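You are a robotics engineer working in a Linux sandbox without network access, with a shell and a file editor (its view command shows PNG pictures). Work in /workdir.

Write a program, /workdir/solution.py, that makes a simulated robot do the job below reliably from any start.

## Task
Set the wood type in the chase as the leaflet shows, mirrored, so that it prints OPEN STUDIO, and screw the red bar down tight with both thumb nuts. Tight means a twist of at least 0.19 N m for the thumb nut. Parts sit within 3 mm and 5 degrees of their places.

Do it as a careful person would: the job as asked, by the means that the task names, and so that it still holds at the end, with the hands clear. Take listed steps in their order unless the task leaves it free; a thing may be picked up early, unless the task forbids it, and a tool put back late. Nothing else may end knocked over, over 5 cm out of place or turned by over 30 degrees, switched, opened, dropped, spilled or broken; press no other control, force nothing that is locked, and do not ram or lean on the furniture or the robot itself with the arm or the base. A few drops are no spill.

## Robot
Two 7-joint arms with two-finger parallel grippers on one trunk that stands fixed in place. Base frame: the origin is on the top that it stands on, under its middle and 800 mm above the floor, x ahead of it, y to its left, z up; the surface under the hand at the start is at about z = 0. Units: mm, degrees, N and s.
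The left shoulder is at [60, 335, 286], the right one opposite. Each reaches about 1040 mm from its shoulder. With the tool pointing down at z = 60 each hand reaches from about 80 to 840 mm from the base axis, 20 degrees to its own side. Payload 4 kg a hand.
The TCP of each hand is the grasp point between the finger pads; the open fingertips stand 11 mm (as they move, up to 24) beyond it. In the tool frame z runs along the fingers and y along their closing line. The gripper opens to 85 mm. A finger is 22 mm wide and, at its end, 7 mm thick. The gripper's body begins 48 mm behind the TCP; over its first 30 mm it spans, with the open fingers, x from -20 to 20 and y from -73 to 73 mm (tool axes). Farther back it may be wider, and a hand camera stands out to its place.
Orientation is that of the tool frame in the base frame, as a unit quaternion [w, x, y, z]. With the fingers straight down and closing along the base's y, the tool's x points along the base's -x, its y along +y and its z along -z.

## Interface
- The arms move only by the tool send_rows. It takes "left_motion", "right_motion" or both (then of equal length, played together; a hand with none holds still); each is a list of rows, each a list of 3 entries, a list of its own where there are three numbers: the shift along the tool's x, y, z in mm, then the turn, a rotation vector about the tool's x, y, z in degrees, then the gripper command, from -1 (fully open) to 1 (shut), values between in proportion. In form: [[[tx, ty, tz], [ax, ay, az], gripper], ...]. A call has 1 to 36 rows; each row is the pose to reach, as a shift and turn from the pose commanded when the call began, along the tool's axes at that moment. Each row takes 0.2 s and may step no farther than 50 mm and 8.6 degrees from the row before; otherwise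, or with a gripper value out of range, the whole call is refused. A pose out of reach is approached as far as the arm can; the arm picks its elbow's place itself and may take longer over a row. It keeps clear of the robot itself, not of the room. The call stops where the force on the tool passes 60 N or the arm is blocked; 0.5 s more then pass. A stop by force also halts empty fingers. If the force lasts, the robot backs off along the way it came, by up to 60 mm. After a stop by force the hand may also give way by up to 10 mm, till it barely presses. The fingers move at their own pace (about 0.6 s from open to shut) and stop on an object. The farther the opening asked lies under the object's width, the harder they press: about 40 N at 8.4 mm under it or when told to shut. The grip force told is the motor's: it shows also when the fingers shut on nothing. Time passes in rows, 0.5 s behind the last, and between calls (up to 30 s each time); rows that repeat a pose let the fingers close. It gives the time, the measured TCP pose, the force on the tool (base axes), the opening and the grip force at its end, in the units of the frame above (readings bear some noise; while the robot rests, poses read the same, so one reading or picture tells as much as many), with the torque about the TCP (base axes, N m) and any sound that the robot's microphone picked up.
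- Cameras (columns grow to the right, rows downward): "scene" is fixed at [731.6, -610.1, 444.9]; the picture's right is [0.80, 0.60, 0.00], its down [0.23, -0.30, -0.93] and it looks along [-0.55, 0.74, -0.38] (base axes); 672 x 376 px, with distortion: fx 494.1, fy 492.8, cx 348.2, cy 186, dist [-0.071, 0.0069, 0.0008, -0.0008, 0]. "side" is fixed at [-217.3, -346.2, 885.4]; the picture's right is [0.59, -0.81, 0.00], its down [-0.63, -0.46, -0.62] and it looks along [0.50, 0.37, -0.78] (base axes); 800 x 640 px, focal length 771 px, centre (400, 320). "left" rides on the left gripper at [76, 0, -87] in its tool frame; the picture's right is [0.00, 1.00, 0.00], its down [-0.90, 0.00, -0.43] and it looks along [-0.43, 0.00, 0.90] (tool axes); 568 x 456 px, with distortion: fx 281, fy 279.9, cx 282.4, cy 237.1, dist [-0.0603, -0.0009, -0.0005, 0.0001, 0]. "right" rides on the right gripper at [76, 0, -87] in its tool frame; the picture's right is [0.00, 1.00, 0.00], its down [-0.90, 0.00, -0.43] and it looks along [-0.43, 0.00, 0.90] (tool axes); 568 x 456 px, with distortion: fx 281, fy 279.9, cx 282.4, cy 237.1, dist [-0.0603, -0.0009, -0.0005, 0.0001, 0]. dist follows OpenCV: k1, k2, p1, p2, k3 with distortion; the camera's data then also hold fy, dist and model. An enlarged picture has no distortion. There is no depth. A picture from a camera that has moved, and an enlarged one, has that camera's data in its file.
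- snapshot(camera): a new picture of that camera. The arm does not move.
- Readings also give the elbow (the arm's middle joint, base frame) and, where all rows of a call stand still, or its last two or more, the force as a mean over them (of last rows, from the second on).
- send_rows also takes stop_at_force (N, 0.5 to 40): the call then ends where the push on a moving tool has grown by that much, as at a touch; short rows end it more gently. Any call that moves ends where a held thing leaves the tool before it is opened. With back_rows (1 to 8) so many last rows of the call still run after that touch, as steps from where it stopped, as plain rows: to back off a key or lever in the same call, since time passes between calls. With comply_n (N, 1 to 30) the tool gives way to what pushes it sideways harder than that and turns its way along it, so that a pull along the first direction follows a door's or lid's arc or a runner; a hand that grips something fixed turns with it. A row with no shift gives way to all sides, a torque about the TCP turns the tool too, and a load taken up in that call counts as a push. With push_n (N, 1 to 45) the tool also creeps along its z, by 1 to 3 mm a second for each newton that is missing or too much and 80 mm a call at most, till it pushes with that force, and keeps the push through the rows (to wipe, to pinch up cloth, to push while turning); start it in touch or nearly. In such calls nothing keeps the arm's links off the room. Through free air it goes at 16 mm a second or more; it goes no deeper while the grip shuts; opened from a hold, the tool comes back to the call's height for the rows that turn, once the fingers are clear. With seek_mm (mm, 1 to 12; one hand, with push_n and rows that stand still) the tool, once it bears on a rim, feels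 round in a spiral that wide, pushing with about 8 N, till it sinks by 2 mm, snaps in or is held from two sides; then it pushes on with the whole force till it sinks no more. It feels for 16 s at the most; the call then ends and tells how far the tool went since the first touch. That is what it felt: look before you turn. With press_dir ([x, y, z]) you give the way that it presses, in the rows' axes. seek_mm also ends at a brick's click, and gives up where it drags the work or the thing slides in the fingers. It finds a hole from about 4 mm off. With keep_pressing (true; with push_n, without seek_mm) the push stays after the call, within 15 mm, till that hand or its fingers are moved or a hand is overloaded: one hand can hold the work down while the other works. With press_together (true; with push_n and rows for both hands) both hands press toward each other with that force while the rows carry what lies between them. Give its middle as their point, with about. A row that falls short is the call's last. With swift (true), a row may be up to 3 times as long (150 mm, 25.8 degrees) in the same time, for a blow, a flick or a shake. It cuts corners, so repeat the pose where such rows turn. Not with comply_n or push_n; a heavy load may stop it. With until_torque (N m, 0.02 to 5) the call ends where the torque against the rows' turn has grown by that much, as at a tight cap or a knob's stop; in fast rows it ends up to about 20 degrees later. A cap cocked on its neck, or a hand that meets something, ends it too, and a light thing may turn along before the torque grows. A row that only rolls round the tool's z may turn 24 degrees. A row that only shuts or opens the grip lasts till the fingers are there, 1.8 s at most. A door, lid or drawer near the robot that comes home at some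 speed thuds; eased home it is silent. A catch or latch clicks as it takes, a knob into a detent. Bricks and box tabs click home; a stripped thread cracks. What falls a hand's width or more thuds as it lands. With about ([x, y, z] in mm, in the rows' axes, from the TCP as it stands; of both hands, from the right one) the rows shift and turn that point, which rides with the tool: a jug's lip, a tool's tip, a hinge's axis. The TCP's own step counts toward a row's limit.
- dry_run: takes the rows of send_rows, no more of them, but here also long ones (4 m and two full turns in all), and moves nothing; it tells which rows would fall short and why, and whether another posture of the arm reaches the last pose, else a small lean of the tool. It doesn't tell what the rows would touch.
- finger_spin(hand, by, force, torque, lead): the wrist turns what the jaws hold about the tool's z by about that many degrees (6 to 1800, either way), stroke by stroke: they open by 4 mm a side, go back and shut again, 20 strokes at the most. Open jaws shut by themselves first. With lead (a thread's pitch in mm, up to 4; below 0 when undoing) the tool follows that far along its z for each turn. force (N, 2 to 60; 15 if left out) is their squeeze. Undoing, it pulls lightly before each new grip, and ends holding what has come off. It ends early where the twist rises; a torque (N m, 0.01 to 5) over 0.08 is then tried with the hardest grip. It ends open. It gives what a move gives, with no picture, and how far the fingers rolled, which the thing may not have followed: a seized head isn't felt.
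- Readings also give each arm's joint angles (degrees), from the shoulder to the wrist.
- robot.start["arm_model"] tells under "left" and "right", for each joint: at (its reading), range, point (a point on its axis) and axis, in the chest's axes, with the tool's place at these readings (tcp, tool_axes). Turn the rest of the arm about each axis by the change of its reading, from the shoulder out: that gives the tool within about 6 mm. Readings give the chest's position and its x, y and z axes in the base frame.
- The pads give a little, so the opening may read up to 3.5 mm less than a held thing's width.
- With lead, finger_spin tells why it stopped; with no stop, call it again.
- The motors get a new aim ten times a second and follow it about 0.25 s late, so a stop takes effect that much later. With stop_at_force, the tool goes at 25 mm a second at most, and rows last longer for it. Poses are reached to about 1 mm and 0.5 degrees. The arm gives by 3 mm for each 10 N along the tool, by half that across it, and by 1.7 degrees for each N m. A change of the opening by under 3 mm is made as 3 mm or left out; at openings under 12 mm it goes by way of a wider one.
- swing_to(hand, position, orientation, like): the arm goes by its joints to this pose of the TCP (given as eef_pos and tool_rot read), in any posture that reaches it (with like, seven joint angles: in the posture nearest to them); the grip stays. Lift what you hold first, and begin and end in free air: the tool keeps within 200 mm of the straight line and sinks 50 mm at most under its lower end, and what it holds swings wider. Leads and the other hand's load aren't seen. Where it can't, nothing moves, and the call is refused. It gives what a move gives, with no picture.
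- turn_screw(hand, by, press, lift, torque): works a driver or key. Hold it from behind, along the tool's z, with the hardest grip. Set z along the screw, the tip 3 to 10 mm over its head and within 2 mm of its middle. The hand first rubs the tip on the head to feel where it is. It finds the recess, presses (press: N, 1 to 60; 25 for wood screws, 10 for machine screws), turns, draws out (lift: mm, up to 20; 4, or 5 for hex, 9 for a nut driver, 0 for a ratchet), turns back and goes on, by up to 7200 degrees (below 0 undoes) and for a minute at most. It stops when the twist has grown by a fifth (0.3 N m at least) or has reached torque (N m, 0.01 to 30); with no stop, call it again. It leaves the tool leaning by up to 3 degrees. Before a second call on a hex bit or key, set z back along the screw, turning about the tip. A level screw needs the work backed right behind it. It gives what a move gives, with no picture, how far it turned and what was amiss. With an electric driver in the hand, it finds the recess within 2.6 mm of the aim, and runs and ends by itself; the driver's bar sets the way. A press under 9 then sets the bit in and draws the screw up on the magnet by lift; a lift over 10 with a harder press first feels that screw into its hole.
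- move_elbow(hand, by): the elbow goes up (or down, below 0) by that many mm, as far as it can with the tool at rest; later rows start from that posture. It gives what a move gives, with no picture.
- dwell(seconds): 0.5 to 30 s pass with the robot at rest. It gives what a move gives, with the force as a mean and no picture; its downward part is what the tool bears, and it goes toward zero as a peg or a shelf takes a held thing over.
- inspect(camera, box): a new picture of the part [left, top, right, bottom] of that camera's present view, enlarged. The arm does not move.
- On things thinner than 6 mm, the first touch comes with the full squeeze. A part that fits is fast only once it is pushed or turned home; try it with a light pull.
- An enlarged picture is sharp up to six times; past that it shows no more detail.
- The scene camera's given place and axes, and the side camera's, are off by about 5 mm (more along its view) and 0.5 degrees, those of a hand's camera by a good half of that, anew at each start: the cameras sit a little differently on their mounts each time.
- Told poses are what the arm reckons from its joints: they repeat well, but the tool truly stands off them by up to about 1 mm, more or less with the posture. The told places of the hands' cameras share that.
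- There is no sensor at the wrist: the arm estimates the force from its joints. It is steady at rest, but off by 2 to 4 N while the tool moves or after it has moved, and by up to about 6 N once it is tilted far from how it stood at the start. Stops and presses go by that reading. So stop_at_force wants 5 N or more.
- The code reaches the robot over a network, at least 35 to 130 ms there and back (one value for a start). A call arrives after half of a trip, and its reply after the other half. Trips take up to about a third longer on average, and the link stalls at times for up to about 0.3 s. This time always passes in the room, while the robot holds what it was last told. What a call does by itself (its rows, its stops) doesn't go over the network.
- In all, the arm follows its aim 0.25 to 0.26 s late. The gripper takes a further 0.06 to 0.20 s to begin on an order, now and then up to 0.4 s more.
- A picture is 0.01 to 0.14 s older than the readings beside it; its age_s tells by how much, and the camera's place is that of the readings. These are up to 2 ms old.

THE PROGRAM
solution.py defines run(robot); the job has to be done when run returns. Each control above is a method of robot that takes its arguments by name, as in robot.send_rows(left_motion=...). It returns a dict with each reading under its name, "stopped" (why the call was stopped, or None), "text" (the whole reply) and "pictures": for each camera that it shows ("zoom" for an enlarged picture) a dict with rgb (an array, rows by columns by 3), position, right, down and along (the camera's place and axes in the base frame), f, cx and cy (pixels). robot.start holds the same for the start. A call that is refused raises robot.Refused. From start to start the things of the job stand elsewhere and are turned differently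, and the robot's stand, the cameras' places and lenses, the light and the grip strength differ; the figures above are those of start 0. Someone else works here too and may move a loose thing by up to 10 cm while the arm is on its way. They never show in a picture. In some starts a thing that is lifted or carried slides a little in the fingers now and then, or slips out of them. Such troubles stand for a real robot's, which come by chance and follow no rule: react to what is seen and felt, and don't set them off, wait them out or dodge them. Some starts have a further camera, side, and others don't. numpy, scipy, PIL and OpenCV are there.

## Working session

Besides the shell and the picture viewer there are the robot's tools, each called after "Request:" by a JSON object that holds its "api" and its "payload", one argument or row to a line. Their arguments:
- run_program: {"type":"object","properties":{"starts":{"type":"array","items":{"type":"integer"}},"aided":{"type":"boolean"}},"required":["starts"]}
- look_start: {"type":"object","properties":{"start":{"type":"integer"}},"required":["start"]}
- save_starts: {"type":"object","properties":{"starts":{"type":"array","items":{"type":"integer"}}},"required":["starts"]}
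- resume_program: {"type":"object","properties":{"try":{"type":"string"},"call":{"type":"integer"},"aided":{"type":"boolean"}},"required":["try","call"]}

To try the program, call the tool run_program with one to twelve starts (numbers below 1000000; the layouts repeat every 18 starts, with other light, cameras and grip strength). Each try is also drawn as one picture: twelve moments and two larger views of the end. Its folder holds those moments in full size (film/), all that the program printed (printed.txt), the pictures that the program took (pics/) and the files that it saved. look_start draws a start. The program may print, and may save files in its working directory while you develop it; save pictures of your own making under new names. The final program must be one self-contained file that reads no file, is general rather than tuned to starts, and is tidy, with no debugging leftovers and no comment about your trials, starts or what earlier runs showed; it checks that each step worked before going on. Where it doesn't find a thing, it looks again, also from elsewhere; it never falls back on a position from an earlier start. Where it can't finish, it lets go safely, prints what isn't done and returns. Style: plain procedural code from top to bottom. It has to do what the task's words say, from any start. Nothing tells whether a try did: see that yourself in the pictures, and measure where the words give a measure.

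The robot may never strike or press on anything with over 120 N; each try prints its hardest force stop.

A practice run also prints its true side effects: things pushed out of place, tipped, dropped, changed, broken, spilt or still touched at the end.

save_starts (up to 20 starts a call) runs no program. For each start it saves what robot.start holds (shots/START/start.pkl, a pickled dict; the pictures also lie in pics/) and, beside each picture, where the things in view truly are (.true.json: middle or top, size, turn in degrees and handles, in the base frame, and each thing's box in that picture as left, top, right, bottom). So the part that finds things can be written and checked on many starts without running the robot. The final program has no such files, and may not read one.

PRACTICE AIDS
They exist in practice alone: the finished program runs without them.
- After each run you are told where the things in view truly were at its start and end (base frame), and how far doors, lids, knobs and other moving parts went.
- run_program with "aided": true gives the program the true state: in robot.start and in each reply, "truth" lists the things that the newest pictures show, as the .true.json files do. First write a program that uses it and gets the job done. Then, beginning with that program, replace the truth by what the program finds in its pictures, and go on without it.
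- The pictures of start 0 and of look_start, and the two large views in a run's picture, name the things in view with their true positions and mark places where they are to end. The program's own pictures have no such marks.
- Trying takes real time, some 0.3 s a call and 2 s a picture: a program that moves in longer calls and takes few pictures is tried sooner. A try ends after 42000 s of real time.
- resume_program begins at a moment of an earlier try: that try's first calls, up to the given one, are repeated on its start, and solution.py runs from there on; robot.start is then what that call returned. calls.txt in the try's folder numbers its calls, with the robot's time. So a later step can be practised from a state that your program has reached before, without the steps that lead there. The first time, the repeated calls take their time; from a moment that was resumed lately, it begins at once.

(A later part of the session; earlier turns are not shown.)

```bash
cd /workdir && cat src/30_models.py src/40_vision.py src/45_search.py src/48_find.py
```

```text
# ---------------------------------------------------------------- models of the things

def rectangle(x, y, width, height):
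    return [(x + i * width / 2, y + j * height / 2) for i, j in ((1, 1), (-1, 1), (-1, -1), (1, -1))]


def circle(x, y, radius):
    return [(x + radius * np.cos(a), y + radius * np.sin(a)) for a in np.radians(np.arange(0, 360, 22.5))]


def glyph(letter):
    """The outlines of a mirrored letter: counter-clockwise round the ink, clockwise round a counter."""
    a, b, s, c = WIDTHS[letter] / 2 - 2.35, 18.8, 6.3, 5.6
    counter = rectangle(0, 0, 2 * (a - s), 2 * (b - s))[::-1]
    half = {"O": [(a, c - b), (a, b - c), (a - c, b), (c - a, b)],
            "I": [(a, -b), (a, b)],
            "N": [(a, -b), (a, b), (a - s, b), (s - a, -4.8), (s - a, b)],
            "S": [(a, c - b), (a, s - b), (s - a, s - b), (s - a, -s / 2), (a - c, -s / 2), (a, c - s / 2),
                  (a, b - c), (a - c, b), (c - a, b)]}
    if letter in half:
        return [half[letter] + [(-x, -y) for x, y in half[letter]]] + [counter] * (letter == "O")
    return {"D": [[(a, b), (c - a, b), (-a, b - c), (-a, c - b), (c - a, -b), (a, -b)], counter],
            "U": [[(-a, b), (-a, c - b), (c - a, -b), (a - c, -b), (a, c - b), (a, b), (a - s, b), (a - s, s - b),
                   (s - a, s - b), (s - a, b)]],
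            "P": [[(a, b), (c - a, b), (-a, b - c), (-a, 1.1), (c - a, -4.6), (a - s, -4.6), (a - s, -b), (a, -b)],
                  rectangle(0, 7.1, 2 * (a - s), 10.8)[::-1]],
            "E": [[(a, b), (-a, b), (-a, b - s), (a - s, b - s), (a - s, s / 2), (3.2 - a, s / 2), (3.2 - a, -s / 2),
                   (a - s, -s / 2), (a - s, s - b), (-a, s - b), (-a, -b), (a, -b)]],
            "T": [[(a, b), (-a, b), (-a, b - s), (-s / 2, b - s), (-s / 2, -b), (s / 2, -b), (s / 2, b - s),
                   (a, b - s)]]}[letter]


def prism(outline, bottom, top, step, colour, style="free", radius=0.0):
    """The marks on an upright prism's edges and sides.

    A mark is a row: its place, the edge's direction, the normals of the two faces that meet there, the edge's radius,
    the fewest and the most of these faces that face the camera when the mark shows, and its colour (0 on an edge).
    A dark "relief" shows only its far top edge and its near foot, a "hole" its rims and a "collar" its near top edge.
    """
    ring = np.c_[outline, np.zeros(len(outline))]
    sides = np.roll(ring, -1, 0) - ring
    normals = np.cross(sides, Z) / norm(sides, axis=1)[:, None]
    marks = []
    for corner, side, out, before in zip(ring, sides, normals, np.roll(normals, 1, 0)):
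        count = max(round(norm(side) / step), 1)
        for p in corner + np.outer((np.arange(count) + 0.5) / count, side):
            rims = {"free": [(top, out, Z, 1, 2, 0), (bottom, out, -Z, 1, 2, 0), ((top + bottom) / 2, out, out, 2, 2, colour)],
                    "relief": [(top, out, Z, 1, 1, 0), (bottom, out, Z, 2, 2, 0)],
                    "hole": [(top, Z, Z, 2, 2, 0), (bottom, -Z, -Z, 2, 2, 0)],
                    "collar": [(z, out, 0.6 * out + 0.8 * Z, 2, 2, c) for z, c in ((top, 0), ((top + bottom) / 2, colour))]}[style]
            marks += [np.r_[p + z * Z, side / norm(side), a, b, radius * (not rest[2]), rest] for z, a, b, *rest in rims]
        if style == "free":
            sharp = out @ before < 0.5
            for z in np.arange(bottom + step / 2, top, step):
                marks.append(np.r_[corner + z * Z, Z, out, before, radius * sharp, 1, 1 + sharp, 0])
    return marks


def patch(outlines, z, normal, step, colour):
    """The colour marks on the level face within these outlines."""
    shapes = [np.float32(outline) for outline in outlines]
    low, high = np.vstack(shapes).min(0), np.vstack(shapes).max(0)
    marks = []
    for x, y in product(*(np.arange(a + 1.3, b, step) for a, b in zip(low, high))):
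        depths = np.array([cv2.pointPolygonTest(shape, (float(x), float(y)), True) for shape in shapes])
        if (depths > 0).sum() % 2 and np.abs(depths).min() > 1:
            marks.append(np.r_[x, y, z, X, normal, normal, 0, 2, 2, colour])
    return marks


def moved_marks(marks, T):
    return np.c_[apply(T, marks[:, :3]), (marks[:, 3:12].reshape(-1, 3, 3) @ T[:3, :3].T).reshape(-1, 9), marks[:, 12:]]


def make_marks(kind):
    """All marks of a thing in its own frame, shuffled."""
    width, length, height = SIZES[kind]
    body, top = rectangle(0, 0, width, length), height / 2
    if kind == "chase":
        foot = -width / 2
        walls = [*body[2:], *body[:2], (foot, INNER), (HEAD, INNER), (HEAD, -INNER), (foot, -INNER)]
        marks = prism(walls, -3, WALL, 7, INK, radius=1) + patch([walls], WALL, Z, 8, INK)
        marks = [mark for mark in marks if mark[2] == WALL or abs(mark[1]) > INNER + 5 or mark[0] > HEAD + 5]
        for x, y, z in STUDS:
            marks += prism(circle(x, y, 3), z, z, 5, INK, "hole")
    elif kind in WIDTHS:
        ink = glyph(kind)
        marks = prism(body, -top, top - RELIEF, 4, WOOD, radius=0.5) + patch([body], -top, -Z, 6, WOOD)
        marks += patch(ink, top, Z, 3.5, INK) + patch([body] + ink, top - RELIEF, Z, 3.5, SHOULDER)
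        for outline in ink:
            marks += prism(outline, top - RELIEF, top, 3.5, WOOD, "relief")
    elif kind == "nut":
        wheel, collar, hole = (circle(0, 0, radius) for radius in (width / 2, 9, 4.1))
        marks = prism(wheel, COLLAR - top, top, 3, BRASS) + patch([wheel, hole], top, Z, 3.5, BRASS)
        marks += prism(hole[::-1], -top, top, 3, BRASS, "hole")
        under = prism(collar, top - COLLAR, top, 2, BRASS, "collar") + patch([collar, hole], top, Z, 3.5, BRASS)
        marks += list(moved_marks(np.array(under + patch([wheel, collar], top - COLLAR, Z, 3.5, BRASS)), frame(FACES[5])))
    else:
        colour, holes = (RED, [circle(x, -11, 4.5) for x in (-44, 44)]) if kind == "bar" else (PALE, [])
        step = 6 if width > 100 else 3
        marks = prism(body, -top, top, step, colour, radius=0.5)
        marks += patch([body] + holes, top, Z, 1.5 * step, colour) + patch([body] + holes, -top, -Z, 1.5 * step, colour)
        for hole in holes:
            marks += prism(hole[::-1], -top, top, step, colour, "hole")
    return np.random.default_rng(0).permutation(np.array(marks))


MARKS = {kind: make_marks(kind) for kind in SIZES}


# ---------------------------------------------------------------- matching models to pictures

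def camera(job, view):
    """The pose of a view's camera, with its mount's error taken out."""
    return view["told"] @ job["mounts"][view["hand"]]


def pixels(view, points):
    """Where points, given in the camera's frame, lie in a picture."""
    return points[..., :2] / np.maximum(points[..., 2:], 1) * view["f"] + view["middle"]


def inside(view, places, border):
    return ((places > border) & (places < np.array(view["tone"].shape[1::-1]) - 1 - border)).all(-1)


def hidden(points, eye, solids):
    """Which points lie behind or in one of the solids (a pose and a box's corners), seen from the eye."""
    behind = np.zeros(len(points), bool)
    for T, low, high in solids:
        start = apply(inverse(T), eye)
        ray = apply(inverse(T), points) - start + 1e-9
        a, b = (low - start) / ray, (high - start) / ray
        enter, leave = np.minimum(a, b).max(1), np.maximum(a, b).min(1)
        behind |= (enter < leave) & (enter < 1) & (leave > 0)
    return behind


def facing(marks, eyes):
    """For eyes given in the model's frame: which marks show, and whether both of their faces do."""
    count = sum(eyes @ marks[:, k:k + 3].T > (marks[:, :3] * marks[:, k:k + 3]).sum(1) for k in (6, 9))
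    return (count >= marks[:, 13]) & (count <= marks[:, 14]), count == 2


def shown_marks(job, view, marks, pose, solids):
    """The marks of a thing that a view shows. A mark on a rounded edge moves to where that edge is seen."""
    seen_from = camera(job, view)
    eye = apply(inverse(pose), seen_from[:3, 3])
    shows, both = facing(marks, eye)
    marks, both = marks[shows], both[shows]
    out = marks[:, 6:9] + marks[:, 9:12]
    grazing = np.cross(eye - marks[:, :3], marks[:, 3:6])
    grazing *= (np.sign((grazing * out).sum(1)) / norm(grazing, axis=1))[:, None]
    marks[:, :3] += marks[:, 12:13] * (np.where(both[:, None], out * 0.707, grazing) - out)
    points = apply(pose, marks[:, :3])
    keep = inside(view, pixels(view, apply(inverse(seen_from), points)), 4)
    return marks[keep & ~hidden(points, seen_from[:3, 3], [*view["solids"], *solids])]


def edge_planes(view, marks, M, reach):
    """Finds the picture's edge near each edge mark; M takes the marks into the camera's frame.

    Gives the marks' places and the normals of the planes through the camera and those edges.
    """
    marks = marks[marks[:, 15] == 0]
    if not len(marks):
        return np.zeros((2, 0, 3))
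    points = apply(M, marks[:, :3])
    places = pixels(view, points)
    along = pixels(view, apply(M, marks[:, :3] + marks[:, 3:6])) - places
    along /= norm(along, axis=1)[:, None]
    across = along[:, ::-1] * (1, -1)
    span = np.maximum(reach * view["f"] / points[:, 2:], 1.5)
    steps = np.arange(-int(span.max()) - 3, int(span.max()) + 4)
    grid = places[:, None] + steps[:, None] * across[:, None]
    profile = sum(cv2.remap(view["tone"], np.float32(grid + k * along[:, None]), None, cv2.INTER_LINEAR,
                            borderMode=cv2.BORDER_REPLICATE) for k in (-2, 0, 2)) / 3
    rise, steps = norm(profile[:, 2:] - profile[:, :-2], axis=2), steps[2:-2]
    before, here, after = rise[:, :-2], rise[:, 1:-1], rise[:, 2:]
    merit = (here > np.maximum(before, 0.04)) & (here >= after) & (np.abs(steps) <= span + 0.5)
    merit = merit * np.sqrt(here) * np.exp(-(steps / span) ** 2)
    best = np.arange(len(marks)), merit.argmax(1)
    offset = steps[best[1]] + (before - after)[best] / np.minimum(2 * (before - 2 * here + after)[best], -1e-6)
    rays = np.c_[places + offset[:, None] * across - view["middle"], np.full(len(marks), view["f"])]
    normals = np.cross(rays, np.c_[along, np.zeros(len(marks))])
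    return np.array([marks[:, :3], normals / norm(normals, axis=1)[:, None]])[:, merit[best] > 0]


def refine(job, views, marks, pose, solids=(), stiffness=FREE, reaches=(3, 2, 1.2, 0.8), axes=np.eye(3)):
    """A model's pose, fitted to the edges in the views. The stiffness holds its shifts and turns along the axes."""
    shown = [shown_marks(job, view, marks, pose, solids) for view in views]
    pivot = frame(axes, apply(pose, marks[:, :3].mean(0)))
    cameras = [inverse(pivot) @ camera(job, view) for view in views]
    placed, moved, stiffness = inverse(pivot) @ pose, np.zeros(6), np.square(stiffness)
    for reach in reaches:
        J, misses = [], []
        for view, seen, C in zip(views, shown, cameras):
            points, normals = edge_planes(view, seen, inverse(C) @ placed, reach)
            points, normals = apply(placed, points), normals @ C[:3, :3].T
            J.append(np.c_[normals, np.radians(np.cross(points, normals))])
            misses.append(((points - C[:3, 3]) * normals).sum(1))
        J, misses, step = np.vstack(J), np.concatenate(misses), np.zeros(6)
        for width in reach / np.array([2, 3, 4, 4, 4, 4]):
            weighted = J.T / (1 + ((misses + J @ step) / width) ** 2) ** 2
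            step = -np.linalg.solve(weighted @ J + np.diag(stiffness), weighted @ misses + stiffness * moved)
        placed, moved = twist(step) @ placed, moved + step
    return pivot @ placed


def camera_pose(picture):
    axes = np.array([picture["right"], picture["down"], picture["along"]]).T
    return frame(Rotation.from_matrix(axes).as_matrix(), picture["position"])


def make_view(picture, hand, tool, opening):
    return {"tone": np.log(cv2.GaussianBlur(np.float32(picture["rgb"]), (0, 0), 0.7) + 40), "hand": hand,
            "told": camera_pose(picture), "f": picture["f"], "middle": np.array([picture["cx"], picture["cy"]]) - 0.5,
            "solids": [(tool, low - 1, high + 1) for low, high in hand_boxes(opening)[:7]]}


def read_maps(tone):
    """How much each pixel looks like an edge in each of eight directions, and like each colour."""
    dx, dy = (cv2.Sobel(tone, -1, *order, scale=1 / 4) for order in ((1, 0), (0, 1)))
    xx, xy, yy = (np.einsum("ijk,ijk->ij", a, b) for a, b in ((dx, dx), (dx, dy), (dy, dy)))
    near = np.ones((3, 3), np.uint8)
    strongest = cv2.dilate(xx + yy, near) + 0.06 ** 2
    maps = [cv2.dilate(np.square((xx * s * s - 2 * xy * s * c + yy * c * c) / strongest), near)
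            for c, s in np.float32([(np.cos(a), np.sin(a)) for a in np.arange(8) * np.pi / 8])]
    return np.array(maps + colour_maps(tone))


def ramp(value, zero, one):
    return np.clip((value - zero) / (one - zero), 0, 1)


def colour_maps(tone):
    """How much each pixel looks like ink, type wood, pale wood, brass, red paint and a letter's lit shoulder."""
    red, green, blue = cv2.split(tone)
    u, v = red - green, green - blue
    brass, paint = ramp(v - u, 0.22, 0.33), ramp(u - v, 0.12, 0.25)
    wood = ramp(u + v, 0.08, 0.2) * ramp(u - 0.62 * v, -0.01, 0.035) * (1 - paint)
    pale = ramp(u + v, 0.02, 0.12) * ramp(u - 0.62 * v, 0.06, 0.02) * (1 - brass)
    return [ramp(red, 5, 4.75) * ramp(u + v, 0.32, 0.18), wood, pale, brass, paint, np.maximum(wood, 0.7 * pale)]


def foreshortening(marks, eyes):
    """How large (0 to 1) each mark looks from each eye: the piece of a face that it lies on, or else its edge."""
    rays = eyes[:, None] - marks[:, :3]
    along, square = (np.abs(np.einsum("nki,ki->nk", rays, marks[:, k:k + 3])) / norm(rays, axis=2) for k in (3, 6))
    return np.where((marks[:, 6:9] == marks[:, 9:12]).all(1), square, np.sqrt(1.0001 - along ** 2))


def sweep(job, view, marks, poses, shifts, grain):
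    """How well (0 to 1) a view's edges and its colours agree with a model at each pose moved by each shift.

    The picture is read at grain mm a pixel; the marks may miss by about as much.
    """
    to_camera = inverse(camera(job, view))
    M = to_camera @ poses
    centre = M[:, :3, 3].mean(0)
    scale = min(centre[2] / view["f"] / grain, 1.5)
    places = pixels(view, marks[:, :3] @ M[:, :3, :3].swapaxes(1, 2) + M[:, None, :3, 3])
    moves = pixels(view, centre + shifts @ to_camera[:3, :3].T) - pixels(view, centre)
    corner = np.floor(places.min((0, 1)) + moves.min(0) - 3 / scale)
    size = np.ceil(places.max((0, 1)) + moves.max(0) + 3 / scale - corner).astype(int)
    window = cv2.getRectSubPix(view["tone"], size, corner + (size - 1) / 2)
    maps = read_maps(cv2.resize(window, None, fx=scale, fy=scale, interpolation=cv2.INTER_AREA if scale < 1 else cv2.INTER_CUBIC))
    along = pixels(view, (marks[:, :3] + marks[:, 3:6]) @ M[:, :3, :3].swapaxes(1, 2) + M[:, None, :3, 3]) - places
    edge = marks[:, 15] == 0
    layer = np.where(edge, np.round(np.arctan2(along[..., 1], along[..., 0]) * 8 / np.pi) % 8, marks[:, 15])
    first = (np.floor((places - corner + 0.5) * scale) @ (1, maps.shape[2]) + layer * maps[0].size).astype(np.int32)
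    steps = (np.round(moves * scale) @ (1, maps.shape[2])).astype(np.int32)
    eyes = -np.einsum("nji,nj->ni", M[:, :3, :3], M[:, :3, 3])
    shows = facing(marks, eyes)[0]
    sorts = (shows * foreshortening(marks, eyes))[:, None] * np.array([edge, ~edge])
    weights = np.float32(sorts / np.maximum(sorts.sum(2, keepdims=True), 1))
    scores = [weight[:, seen] @ maps.take(start[seen, None] + steps) for weight, seen, start in zip(weights, shows, first)]
    return np.stack(scores, 1)


def pooled(sweeps):
    """One score from the sweeps of several views. The worst are left out, for glare and for what stands in the way."""
    edges, colours = np.sort(sweeps, axis=0).swapaxes(0, 1)
    return 0.6 * edges[len(edges) // 3:].mean(0) + 0.4 * colours[(len(edges) * 2) // 3:].mean(0)


def grid(reach, step, axes=(X, Y)):
    """Shifts along the axes, a step apart and up to the reach."""
    count = round(reach / step)
    return np.array(list(product(range(-count, count + 1), repeat=len(axes)))) * step @ np.array(axes)


# ---------------------------------------------------------------- finding things

def views_of(job, views, point, radius, count):
    """The sharpest views, each from another place, that show a ball round the point."""
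    ranked = []
    for view in views:
        seen_from = camera(job, view)
        local = apply(inverse(seen_from), point)
        if local[2] > 30 and inside(view, pixels(view, local), radius * view["f"] / local[2]):
            ranked.append((norm(local) * local[2] / view["f"] / max(seen_from[2, 3] - point[2], 1), seen_from[:3, 3], view))
    chosen = []
    for _, eye, view in sorted(ranked, key=lambda entry: entry[0]):
        if (len(chosen) < count and all(norm(eye - other) > 10 for other, _ in chosen)
                and not hidden(point[None], eye, view["solids"])[0]):
            chosen.append((eye, view))
    return [view for _, view in chosen]


def agreement(job, views, marks, poses, shifts, grain):
    return pooled([sweep(job, view, marks, np.array(poses), shifts, grain) for view in views])


def best_of(job, views, marks, poses, shifts, grain):
    """The best score of a sweep, and its pose."""
    scores = agreement(job, views, marks, poses, shifts, grain)
    i, k = np.unravel_index(scores.argmax(), scores.shape)
    return scores[i, k], frame(p=shifts[k]) @ poses[i]


def closeness(job, views, marks, poses, solids, grain):
    """How closely (0 to 1) the views agree with what they show of a model, at each of some poses near the first."""
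    shown = [shown_marks(job, view, marks, poses[0], solids) for view in views]
    return pooled([sweep(job, view, seen, np.array(poses), np.zeros((1, 3)), grain)[..., 0] if len(seen) > 20
                   else np.zeros((2, len(poses))) for view, seen in zip(views, shown)])


def match(job, views, marks, pose, solids=()):
    return closeness(job, views, marks, [pose], solids, 0.45)[0]


def collar_shows(job, view, pose):
    """Whether the upper end of a nut has the ring-shaped edge of its collar."""
    radii = np.arange(6, 11.1, 0.5) if pose[2, 2] > 0 else np.arange(7.5, 10.6, 0.5)
    rings = np.array([np.c_[circle(0, 0, radius), np.full(16, np.copysign(6.3, pose[2, 2]))] for radius in radii])
    places = pixels(view, apply(inverse(camera(job, view)) @ pose, rings))
    tone = cv2.remap(view["tone"], np.float32(places), None, cv2.INTER_LINEAR, borderMode=cv2.BORDER_REPLICATE).mean(2)
    return np.percentile(np.abs(tone[4:] + tone[:-4] - 2 * tone[2:-2]).max(0), 75) > 0.12


def likeness(job, views, kind, pose, solids):
    """How closely the views agree with a thing at a pose. A nut's two ends differ so little that they get a test."""
    score = match(job, views, MARKS[kind], pose, solids)
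    if kind == "nut" and abs(pose[2, 2]) > 0.6:
        return score - 0.2 * ((np.mean([collar_shows(job, view, pose) for view in views]) >= 0.5) == (pose[2, 2] > 0))
    return score


def refit(job, views, marks, pose, solids, stiffness):
    """A model's pose fitted anew, where it and the solids round it may seem to have shifted by a few millimetres."""
    moves = [frame(p=offset) for offset in sorted(grid(5, 1), key=norm)]
    move = moves[closeness(job, views, marks, np.array(moves) @ pose, solids, 0.7).argmax()]
    return refine(job, views, marks, move @ pose, [(move @ T, *box) for T, *box in solids], stiffness, (1.5, 1.2, 0.8, 0.6))


def lying(kind, face, place, yaws, supports):
    """The poses of a thing that lies level at a place with a given side up."""
    lowest = (MARKS[kind][:, :3] @ face[2]).min()
    return [frame(turn(Z, yaw) @ face, (*place[:2], support - lowest)) for yaw in yaws for support in supports]


def spots(job, views, kind, face, cells):
    """The poses in the cells (64 mm squares) where something like this thing may lie, the likeliest first.

    A long thing is swept for in coarse steps, so its spots are ranked again in finer ones.
    """
    radius, marks, found = norm(SIZES[kind][:2]) / 2, MARKS[kind][:110], []
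    step = 4 if radius < 50 else 8
    yaws = np.arange(0, 360 if kind == "chase" else 180, 60 * step / radius)
    shifts = grid(32 + step, step)
    for cell in cells:
        seeing = views_of(job, views, cell + 15 * Z, 40 + 0.3 * radius, 4)
        if not seeing:
            continue
        poses = lying(kind, face, cell, yaws, cell[2:])
        scores = agreement(job, seeing, marks, poses, shifts, step / 2)
        square = scores.max(0).reshape(int(len(shifts) ** 0.5), -1)
        peaks = np.pad((square == cv2.dilate(square, np.ones((5, 5))))[1:-1, 1:-1], 1)
        found += [(scores[:, k].max(), frame(p=shifts[k]) @ poses[scores[:, k].argmax()], seeing) for k in np.flatnonzero(peaks)]
    found.sort(key=lambda entry: -entry[0])
    if radius > 50:
        finer = [(turn(Z, yaw), z * Z) for yaw in np.arange(-4, 5, 2) for z in (-4.5, 4.5)]
        found = [best_of(job, seeing, MARKS[kind][:250], [frame(R @ pose[:3, :3], pose[:3, 3] + up) for R, up in finer], grid(8, 2), 1.2)
                 for _, pose, seeing in found[:100]]
    return [entry[1] for entry in sorted(found, key=lambda entry: -entry[0])]


def roughly(job, views, options, guess):
    """The level poses about the guess that suit the options (a kind and the side that is up), the best first."""
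    sectors, shifts = [np.arange(a, a + 90, 10) for a in range(0, 360, 90)], grid(12, 3)
    if SIZES[options[0][0]][0] > 100:
        yaw = np.degrees(np.arctan2(guess[1, 0], guess[0, 0]))
        sectors, shifts = [yaw + a + np.arange(-8, 9, 2) for a in (0, 180)], grid(18, 3)
    found = []
    for kind, face in options:
        support = guess[2, 3] + (MARKS[kind][:, :3] @ face[2]).min()
        for yaws in [[0]] if kind == "nut" and abs(face[2, 2]) > 0.5 else sectors:
            poses = lying(kind, face, guess[:2, 3], yaws, np.maximum(support + np.array([-4.5, 4.5]), 0))
            found.append((*best_of(job, views[:3], MARKS[kind][:200], poses, shifts, 1.5), kind))
    return [(kind, pose) for _, pose, kind in sorted(found, key=lambda entry: -entry[0])]


def identify(job, views, options, guess, solids=(), leaning=False):
    """Fits of the options to what lies about at the guess, each as a score, a kind and a pose, the best first."""
    radius = norm(SIZES[options[0][0]][:2]) / 2
    views = views_of(job, views, guess[:3, 3], min(radius, 40), 5)
    found = []
    for kind, rough in roughly(job, views, options, guess)[:6] if views else []:
        marks = MARKS[kind]
        for tilts in [grid(0, 1)] + leaning * [grid(52, 13) if kind == "nut" else grid(30, 15)]:
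            pose, free = rough, len(tilts) > 1
            for leans, yaw, grain in ((tilts, 10, 1.5), (grid(5 * free, 5), 4, 0.9)):
                poses = [frame(turn(lean + k * yaw * Z, min(25 / radius, 1)) @ pose[:3, :3], pose[:3, 3])
                         for lean in leans for k in (-1, 0, 1)]
                pose = best_of(job, views[:4], marks[:200], poses, grid(4 * grain, 2 * grain, np.eye(3)), grain)[1]
            pose = refine(job, views, marks, pose, solids, FREE if free else FLAT, (2, 1.5, 1, 0.8))
            found.append((likeness(job, views, kind, pose, solids) - 0.01 * free, kind, pose))
    return sorted(found, key=lambda entry: -entry[0])
```

```bash
cd /workdir && cat src/50_survey.py src/55_room.py src/60_parts.py src/65_forme.py
```

```text
# ---------------------------------------------------------------- looking

def photograph(job, hand, box):
    """A view of a part of the hand camera's picture."""
    picture = job["robot"].inspect(camera=hand, box=[int(side) for side in box])["pictures"]["zoom"]
    view = make_view(picture, hand, tool_pose(job, hand), finger_gap(job, hand))
    for arm in HANDS:
        shoulder = chain(job, arm, joint_angles(job, arm))[1][1]
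        view["solids"].append((frame(p=shoulder), -np.r_[42, 42, shoulder[2]], np.full(3, 42)))
    return view


def close_up(job, hand, point, radius):
    """A view of a ball round a point."""
    lens = job["robot"].start["pictures"][hand]
    local = apply(inverse(tool_pose(job, hand) @ job["lenses"][hand] @ job["mounts"][hand]), point)
    slant = local[:2] / local[2]
    middle = lens["f"] * slant * (1 - 0.06 * min(slant @ slant, 1.5)) + (lens["cx"], lens["cy"])
    half = np.clip(radius * lens["f"] * norm(local) / local[2] ** 2, 45, 228) * np.array([284 / 228, 1])
    middle = np.clip(middle, half, np.array([568, 456]) - half)
    return photograph(job, hand, [*middle - half, *middle + half])


def station_views(job, hand):
    """The whole picture and three sharper parts of it."""
    return [photograph(job, hand, (0, 0, 568, 456))] + [photograph(job, hand, (u, 45, u + 258, 252)) for u in (20, 155, 290)]


def survey(job, offset=(0, 0), place=(0, 0), reach=np.inf):
    """Views of the work place, from a zigzag of stations for each hand: those abreast of a place, within a reach."""
    views = []
    for hand in HANDS[::-1]:
        for x, y in np.array([(380, 476), (450, 356), (330, 236), (400, 116), (250, -4), (380, -124)]) + offset:
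            if abs(y * SIDE[hand] - place[1]) < reach:
                use(job, hand)
                views += station_views(job, hand) if go(job, hand, side_pose(hand, x, y), OPEN) else []
    return views


def by_hand(views):
    return [[view for view in views if view["hand"] == hand] for hand in HANDS]


def work_cells():
    return np.array(list(product(range(24, 540, 64), range(-560, 600, 64), [BOARD / 2])))


def find_chase(job, groups, guesses=(), least=0.65):
    """The chase's pose, from the group of views that shows it best, about the guesses or else anywhere; or None."""
    found = [fit for views in groups for guess in guesses or spots(job, views, "chase", FACES[0], work_cells() * (1, 1, 2))[:4]
             for fit in identify(job, views, [("chase", FACES[0])], guess)]
    score, _, pose = max(found, key=lambda entry: entry[0], default=(0, None, None))
    return frame(turn(Z, heading(pose)), (*pose[:2, 3], FLOOR)) if score > least else None


def find_landmarks(job, groups, guesses=()):
    """Some letters that stand level and are well seen in a group of views, about the guesses or else anywhere."""
    landmarks = []
    for views in groups:
        for guess in guesses or spots(job, views, "U", FACES[0], work_cells())[:8]:
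            seeing = views_of(job, views, guess[:3, 3], 25, 2)
            for score, kind, pose in identify(job, seeing, list(product(WIDTHS, FACES[:1])), guess)[:1]:
                under = ground(job, pose[:3, 3] + grid(25, 25))
                new = all(apart(pose, other)[0] > 25 for _, other in landmarks)
                if score > 0.68 and kind != "I" and np.ptp(under) == 0 and new:
                    landmarks.append((kind, lying(kind, FACES[0], pose[:2, 3], [heading(pose)], under[:1])[0]))
    return landmarks


def circle_round(job, hand, landmarks):
    """Close views of a landmark, with the tool turned and leaning in different ways."""
    use(job, hand)
    balls, views = obstacles(job, hand), []
    for _, pose in sorted(landmarks, key=lambda entry: norm(entry[1][:2, 3] - (340, 80 * SIDE[hand]))):
        stands = [frame(turn(Z, yaw * SIDE[hand]) @ turn(X, lean) @ DOWN, pose[:3, 3]) @ shift(z=-110)
                  for yaw, lean in ((0, 0), (90, 20), (90, -20), (180, 0), (270, 0))]
        for T in stands:
            if posture(job, hand, T) is not None and clearance(job, balls, T, hand_boxes(OPEN)) > 20 and go(job, hand, T):
                views.append(close_up(job, hand, pose[:3, 3], 70))
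        if len(views) >= 4:
            break
    return views


def sights_of(job, views, landmarks):
    """Where the views show the landmarks: a landmark's number, the view, and the landmark's top in the camera's frame."""
    sights = []
    for number, (kind, pose) in enumerate(landmarks):
        marks = MARKS[kind]
        for view in views_of(job, views, pose[:3, 3], 28, 30):
            poses = [frame(p=depth * view["told"][:3, 2]) @ pose @ frame(turn(Z, yaw)) for depth in (-7, 0, 7) for yaw in (-2, 0, 2)]
            seen = best_of(job, [view], marks[:300], poses, grid(14, 1), 0.8)[1]
            seen = refine(job, [view], marks, seen, stiffness=(0.05, 0.05, 0.2, 100, 100, 0.05), reaches=(1.2, 1, 0.8))
            if match(job, [view], marks, seen) > 0.7:
                sights.append((number, view, apply(inverse(camera(job, view)) @ seen, 10 * Z)))
    return sights


def calibrate(job, hand, views, landmarks):
    """Fits the error of a camera's mount to where its views show the landmarks. Tells whether they agree."""
    sights = sights_of(job, [view for view in views if view["hand"] == hand], landmarks)
    places = np.array([apply(pose, 10 * Z) for _, pose in landmarks]).reshape(-1, 3)
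    doubt = np.r_[4, 4, 8, 0.4, 0.4, 0.4, (20, 20, 1) * len(places)]

    def misses(x):
        points = places + x[6:].reshape(-1, 3)
        rays = [np.cross(apply(inverse(view["told"] @ twist(x)), points[number]), seen / norm(seen))
                / (0.3 + 0.2 * seen[2] / view["f"]) for number, view, seen in sights]
        return np.r_[np.ravel(rays), x / doubt]

    fit = least_squares(misses, np.zeros(len(doubt)), loss="soft_l1", x_scale=doubt)
    job["mounts"][hand] = twist(fit.x)
    note("calibrate", hand, len(sights), fit.x[:6], np.median(np.abs(fit.fun)))
    return len(sights) >= 8 and sum(seen[2] < 300 for *_, seen in sights) >= 3 and np.median(np.abs(fit.fun)) < 1


def standing_points(job, views):
    """Points on whatever stands up from the table, by stereo between the views."""
    heights = 430 - 1 / np.linspace(1 / 430, 1 / 130, 110)
    greys, lenses, votes = [], [], []
    for view in views:
        grey = view["tone"][:380, :, 1]
        grey = grey - cv2.blur(grey, (7, 7))
        greys.append(grey / np.sqrt(cv2.blur(grey * grey, (7, 7)) + 0.03 ** 2))
        K = np.array([[view["f"], 0, view["middle"][0]], [0, view["f"], view["middle"][1]], Z])
        lenses.append(K @ inverse(camera(job, view))[:3])
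    for i, view in enumerate(views):
        others = np.argsort([norm(other["told"][:3, 3] - view["told"][:3, 3]) for other in views])[1:5]
        best, flat, height = np.zeros((3, *greys[i].shape), np.float32)
        for z in heights:
            planes = [P @ np.array([X, Y, z * Z, Z]) for P in lenses]
            first, second = np.zeros((2, *greys[i].shape), np.float32)
            for k in others:
                seen = cv2.warpPerspective(greys[k], planes[i] @ np.linalg.inv(planes[k]), greys[i].shape[::-1])
                score = cv2.blur(seen * greys[i], (7, 7))
                first, second = np.maximum(first, score), np.maximum(second, np.minimum(first, score))
            score = (first + second) / 2
            height[score > best] = z
            best = np.maximum(best, score)
            flat = best if z < FLOOR else flat
        rows, columns = np.nonzero((best > 0.6) & (best > flat + 0.15))
        rays = np.c_[np.c_[columns, rows] - view["middle"], np.full(len(rows), view["f"])] @ camera(job, view)[:3, :3].T
        eye = camera(job, view)[:3, 3]
        points = eye + rays * ((height[rows, columns] - eye[2]) / rays[:, 2])[:, None]
        votes.append(np.unique(np.round(points / 5), axis=0) * 5)
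    points = np.vstack(votes)
    support = sum(KDTree(vote).query(points)[0] < 7.5 for vote in votes if len(vote))
    points = np.unique(points[support >= 2], axis=0)
    off_board = box_distance(apply(inverse(job["board"]), points)[:, :2], *BOARD_BOX[:, :2]) > np.where(points[:, 2] > 45, 25, 5)
    crowd = KDTree(points).query_ball_point(points, 20, return_length=True)
    return points[off_board & (crowd >= np.where(points[:, 2] > 100, 30, 15))]


# ---------------------------------------------------------------- keeping track of the parts

def sides(kind):
    """The ways in which a kind of part can lie, as options for identify."""
    return [(kind, FACES[k]) for k in {"spacer": (0, 1, 3), "strip": (0, 3), "bar": (0,), "nut": (0, 3, 5)}.get(kind, range(6))]


def outline(kind, pose):
    return apply(pose, MARKS[kind][:, :3])


def screens(job, but):
    """The solids that may hide a part, shrunk so that they don't hide what touches them."""
    return [(T, low + 0.6, high - 0.6) for T, low, high in solids(job, but)]


def taken(job, points, margin, but=None):
    """Whether any of the points lies within a margin of the chase or a known part."""
    return any(box_distance(apply(inverse(T), points), low, high).min() < margin for T, low, high in solids(job, but))


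def over_chase(job, pose, margin=0):
    return (np.abs(apply(inverse(job["chase"]), pose[:3, 3])[:2]) < np.array(SIZES["chase"][:2]) / 2 + margin).all()


def stud_under(job, kind, pose):
    """The top of the stud that goes through this part, if it is a nut that sits on one; or None."""
    local = apply(inverse(job["chase"]), pose[:3, 3])
    stud = STUDS[norm(STUDS[:, :2] - local[:2], axis=1).argmin()]
    if kind == "nut" and norm(stud[:2] - local[:2]) < 4 and local[2] < stud[2] + 8 and abs(pose[2, 2]) > 0.87:
        return apply(job["chase"], stud)
    return None


def on_stud(job, kind, pose):
    """Whether this is a nut that sits on one of the studs, the right way up."""
    return stud_under(job, kind, pose) is not None and pose[2, 2] > 0


def plausible(job, kind, pose, but=None):
    """Whether a part can rest like this: on the ground or on another thing, and inside of nothing."""
    points = outline(kind, pose)
    height = (points[:, 2] - ground(job, points)).min()
    core = apply(pose, [10 * X * (kind == "nut")])
    return height > -4 and (height < 4 or taken(job, points, 2, but)) and not taken(job, core, 3, but)


def flat_side(kind, R):
    """The nearest orientation in which a part lies flat on one of its sides."""
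    side = R[2] * (np.abs(R[2]) == np.abs(R[2]).max())
    if kind == "nut":
        side = R[2] * (Z if abs(R[2, 2]) > 0.7 else X + Y)
    return Rotation.align_vectors([Z], [R @ side])[0].as_matrix() @ R


def levelled(job, views, part, pose):
    """The pose fitted again as lying flat, if it all but does, or if there is nothing that it could lean on."""
    kind, others = part["kind"], screens(job, part)
    if kind not in FACED and pose[2, 2] < 0:
        pose = pose @ frame(turn(Y, 180))
    flat, stud = flat_side(kind, pose[:3, :3]), stud_under(job, kind, pose)
    if stud is not None:
        return refine(job, views, MARKS[kind], frame(flat, (*stud[:2], pose[2, 3])), others, FLAT)
    level, points = lying(kind, flat, pose[:2, 3], [0], ground(job, pose[None, :3, 3]))[0], outline(kind, pose)
    slight = np.abs(outline(kind, level) - points).max() < 5 and apart(level, pose)[1] < (4 if kind in WIDTHS else 10)
    alone = np.ptp(ground(job, points + 0.15 * (points - pose[:3, 3]))) == 0 and not taken(job, points, 3, part)
    level = refine(job, views, MARKS[kind], level, others, LEVEL, (1.5, 1.2, 0.8, 0.6))
    loss = likeness(job, views, kind, pose, others) - likeness(job, views, kind, level, others)
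    return level if slight or alone and loss < 0.1 else pose


def lose(part):
    part.update(place=part["pose"][:3, 3], pose=None, sure=False)


def known_parts(job):
    return [part for part in job["parts"] if part["pose"] is not None]


def lost_kinds(job):
    return sorted({part["kind"] for part in job["parts"] if part["pose"] is None})


def find_parts(job, views, cells):
    """Looks in the cells for the parts whose places aren't known: first for those that lie face up, then for all."""
    for least in (0.7, 0.6):
        letters = [(kind, FACES[0]) for kind in lost_kinds(job) if kind in WIDTHS and kind != "I"]
        searches = [(option, [option], 7) for kind in lost_kinds(job) for option in sides(kind)]
        if least > 0.6:
            searches = [((kind, FACES[0]), [(kind, FACES[0])], 8 + 14 * (kind == "spacer"))
                        for kind in lost_kinds(job) if kind not in dict(letters)]
            searches += [(("U", FACES[0]), letters, len(letters) + 14)] * bool(letters)
        found = []
        for (kind, face), options, count in searches:
            tried = []
            for guess in spots(job, views, kind, face, cells):
                if len(tried) < count and not taken(job, guess[None, :3, 3], 2) and all(apart(guess, T)[0] > 14 for T in tried):
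                    tried.append(guess)
                    found += identify(job, views, options, guess, screens(job, None), leaning=True)
        for score, kind, pose in sorted(found, key=lambda entry: -entry[0]):
            part = next((part for part in job["parts"] if part["kind"] == kind and part["pose"] is None), None)
            refuted = any(kind == name and apart(pose, other)[0] < max(SIZES[kind]) / 2 for name, other in job["false"])
            if part is not None and score > (0.8 if refuted else least + DOUBT.get(kind, 0)):
                pose = levelled(job, views_of(job, views, pose[:3, 3], 25, 5), part, pose)
                if plausible(job, kind, pose):
                    part.update(pose=pose, sure=False)
                    note("   found", kind, score, pose[:3, 3], round(slope(pose[:3, 2])))


def look_down(job, point, radius):
    """Two close views of a ball round a point, from stands 100 mm apart. There are none if neither hand gets there."""
    hands = sorted(HANDS, key=lambda hand: -SIDE[hand] * (point[1] - 0.15 * sum(tool_pose(job, arm)[1, 3] for arm in HANDS)))
    balls = {hand: obstacles(job, hand) for hand in hands}
    for lean, hand, yaw in product(sorted(grid(40, 20), key=norm), hands, (0, 45, -45, 90, -90, 135, -135, 180)):
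        now = tool_pose(job, hand)
        over = frame(turn(lean, 1) @ turn(Z, heading(now @ frame(DOWN)) + yaw) @ DOWN, point)
        stands = sorted((over @ shift(-55, y, -95) for y in (-50, 50)), key=lambda T: apart(T, now)[0])
        if all(posture(job, hand, T) is not None and clearance(job, balls[hand], T, hand_boxes(OPEN)) > 20 for T in stands):
            use(job, hand)
            views = [close_up(job, hand, point, radius) for T in stands if go(job, hand, T, OPEN)]
            if len(views) == 2:
                return views
    return []


def contents(job):
    return [part for part in known_parts(job) if over_chase(job, part["pose"])]


def move_chase(job, pose):
    """Notes a new pose for the chase, and takes what lies in it along."""
    for part in contents(job):
        part["pose"] = pose @ inverse(job["chase"]) @ part["pose"]
    job["chase"] = pose


def follow_chase(job, views):
    """Fits the chase and its contents anew, since the arms' readings stray a little with the posture.

    The error in height is taken out of the views instead.
    """
    to_chase = inverse(job["chase"])
    marks = np.vstack([MARKS["chase"]] + [moved_marks(MARKS[part["kind"]][:100], to_chase @ part["pose"])
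                                          for part in contents(job) if part["sure"]])
    seen = refit(job, views, marks, job["chase"], screens(job, None), (0.3, 0.3, 0.5, 100, 100, 1))
    move_chase(job, frame(turn(Z, heading(seen)), (*seen[:2, 3], FLOOR)))
    for view in views:
        view["told"] = shift(z=FLOOR - seen[2, 3]) @ view["told"]
    note("   chase", show(to_chase @ seen)[[0, 1, 2, 5]])


def in_sight(job, views, part):
    """The views that show a good share of a part."""
    marks = MARKS[part["kind"]]
    return [view for view in views_of(job, views, part["pose"][:3, 3], 22, 4)
            if len(shown_marks(job, view, marks, part["pose"], screens(job, part))) > 0.2 * len(marks)]


def fit_again(job, views, part, stiffness):
    """A known part's score and pose in new views. It counts as shifted only if that matches clearly better."""
    marks, others = MARKS[part["kind"]], screens(job, part)
    poses = [refine(job, views, marks, part["pose"], others, stiffness, (1.5, 1, 0.7, 0.5)),
             refit(job, views, marks, part["pose"], others, stiffness)]
    scores = [likeness(job, views, part["kind"], pose, others) - doubt for pose, doubt in zip(poses, (0, 0.04))]
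    if max(scores) < 0.77 or max(apart(poses[np.argmax(scores)], part["pose"])) > 2: note("   recheck", part["kind"], len(views), np.array(scores), show(inverse(part["pose"]) @ poses[np.argmax(scores)]))
    return max(scores), poses[np.argmax(scores)]


def recheck(job, views, part):
    """Fits a part anew if two of the views show its place, and notes whether it is there. Tells if it is plainly gone."""
    seeing = in_sight(job, views, part)
    if len(seeing) < 2:
        return False
    score, pose = fit_again(job, seeing, part, (0.3,) * 6)
    part["sure"] = score > 0.77 and plausible(job, part["kind"], pose, part)
    if part["sure"]:
        part["pose"] = levelled(job, seeing, part, pose)
    return score < 0.4


def view_radius(kind):
    return 70 if SIZES[kind][0] < 100 else 110


def recognise(job, views, part):
    """Tells whether the views show this very part about where it is thought to be, and notes its pose.

    If they show another letter there, the two were mixed up, and change places in the list.
    """
    kind, others = part["kind"], screens(job, part)
    loose = [other for other in job["parts"] if other["pose"] is None or not over_chase(job, other["pose"])]
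    rivals = {other["kind"]: other for other in loose if kind in WIDTHS and other["kind"] in WIDTHS and other["kind"] != kind}
    fits = identify(job, views, sides(kind) + list(product(rivals, FACES[:1])), part["pose"], others, leaning=True)
    fits.append((likeness(job, views, kind, part["pose"], others), kind, part["pose"]))
    score, seen, pose = max(fits, key=lambda fit: fit[0] * plausible(job, *fit[1:], part))
    note("   recognise", kind, "as", seen, score, fits[-1][0], show(inverse(part["pose"]) @ pose), round(slope(pose[:3, 2])))
    if score < 0.68 + DOUBT.get(kind, 0) * (not over_chase(job, pose)) or not plausible(job, seen, pose, part):
        job["false"].append((kind, part["pose"]))
        lose(part)
    elif seen != kind:
        part.update(pose=rivals[seen]["pose"], sure=False)
        rivals[seen].update(pose=pose, sure=False)
    else:
        part.update(pose=levelled(job, views, part, pose), sure=True)
    return part["sure"]


def examine(job, part):
    """Goes and looks closely at a part. Tells whether it is there."""
    in_chase = over_chase(job, part["pose"])
    height = max(outline(part["kind"], part["pose"])[:, 2].max() - 25, part["pose"][2, 3])
    views = look_down(job, np.r_[part["pose"][:2, 3], height], view_radius(part["kind"]) + 20 * in_chase)
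    part["sure"] = False
    if in_chase and views:
        follow_chase(job, views)
    for other in known_parts(job):
        if recheck(job, views, other) and other is not part and not over_chase(job, other["pose"]):
            lose(other)
    return bool(views) and (in_chase and part["sure"] or recognise(job, views, part))


def clear_room(job, views):
    """Takes out of the room's points those that belong to a part, or lie on two of the views' lines of sight to one."""
    points, blocks = job["room"], [(T, low - 8, high + 8) for T, low, high in solids(job)]
    eyes = [camera(job, view)[:3, 3] for view in views]
    ghosts = sum(hidden(eye + (points - eye) * eye[2] / (eye[2] - points[:, 2:]), eye, blocks) & ~hidden(points, eye, blocks)
                 for eye in eyes)
    gaps = np.min([box_distance(apply(inverse(T), points), low, high) for T, low, high in blocks], axis=0)
    job["room"] = points[(ghosts < 2) & (gaps > 6)]


def search(job, place, reach, offset):
    """Surveys the work place within a reach of a place again, for the lost parts and for whatever has moved."""
    views = survey(job, offset, place, reach + 110)
    chase = find_chase(job, [views], [job["chase"]])
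    if chase is None and len(views_of(job, views, job["chase"][:3, 3], 40, 3)) == 3:
        chase = find_chase(job, [views], least=0.75)
    note("   refound", None if chase is None else show(inverse(job["chase"]) @ chase))
    if chase is not None and max(apart(chase, job["chase"])) > 4:
        move_chase(job, chase)
    for part in known_parts(job):
        if not over_chase(job, part["pose"]) and recheck(job, views, part):
            lose(part)
    cells = np.array([cell for cell in work_cells() if norm(cell[:2] - place[:2]) < reach + 40])
    raised = [cell + (0, 0, z) for cell in cells if over_chase(job, frame(p=cell), 50) for z in (12, 27)]
    find_parts(job, views, [*cells, *raised])
    clear_room(job, views[::4])


# ---------------------------------------------------------------- the forme

def make_slot(kind, x, y, side=0, bottom=0):
    """A part's place in the chase's frame, and the side toward which it is packed."""
    return {"kind": kind, "pose": frame(turn(Z, -90), (x, y, bottom + SIZES[kind][2] / 2)), "side": side,
            "done": False, "tight": False, "steps": 0, "pushes": 0}


def make_slots():
    """All places in the order of work. A line is packed from both walls, and its third piece closes it."""
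    lines = []
    for x, kinds in zip((HEAD - 21, HEAD - 76), LINES):
        widths = np.array([SIZES[kind][0] for kind in kinds])
        middles, slack = np.cumsum(widths) - widths / 2 - widths.sum() / 2, INNER - widths.sum() / 2
        lines.append([make_slot(kinds[k], x, middles[k] + side * slack, side)
                      for k, side in ((0, -1), (1, -1), (5, 1), (4, 1), (3, 1), (2, 0))])
    nuts = [make_slot("nut", x, y, bottom=SIZES["bar"][2]) for x, y, _ in STUDS]
    return [*lines[0], make_slot("strip", HEAD - 48.5, 0), *lines[1], make_slot("bar", STUDS[0, 0] + 11, 0), *nuts]


def spins(kind):
    """The turns about its own z that leave a part looking the same."""
    step = 30 if kind == "nut" else 180 if kind in ("spacer", "strip", *"OSNI") else 360
    return [frame(turn(Z, angle)) for angle in range(0, 360, step)]


def misfit(job, part, slot):
    """How a part lies off a slot: its shift in the chase's frame, and its angle."""
    pose = inverse(job["chase"]) @ part["pose"]
    angle = slope(pose[:3, 2]) if slot["kind"] == "nut" else min(apart(slot["pose"] @ S, pose)[1] for S in spins(slot["kind"]))
    return pose[:3, 3] - slot["pose"][:3, 3], angle


def sits(job, part, slot):
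    if part["kind"] != slot["kind"] or part["pose"] is None:
        return False
    offset, angle = misfit(job, part, slot)
    return norm(offset[:2]) < 2.6 and abs(offset[2]) < 1.6 and angle < 4


def finished(job, slot):
    return slot["done"] and any(part["sure"] and sits(job, part, slot) for part in job["parts"])


def reopen(job):
    """Has all that is set looked at and packed again, when something is in the way of the next part."""
    for slot in job["slots"]:
        slot.update(done=False, pushes=0)


def part_for(job, slot):
    """The nearest part of a slot's kind that isn't set in another slot. One whose place isn't known comes last."""
    return min((part for part in job["parts"] if part["kind"] == slot["kind"]), key=lambda part: (
        any(sits(job, part, other) for other in job["slots"] if other is not slot),
        np.inf if part["pose"] is None else norm(misfit(job, part, slot)[0])))
```

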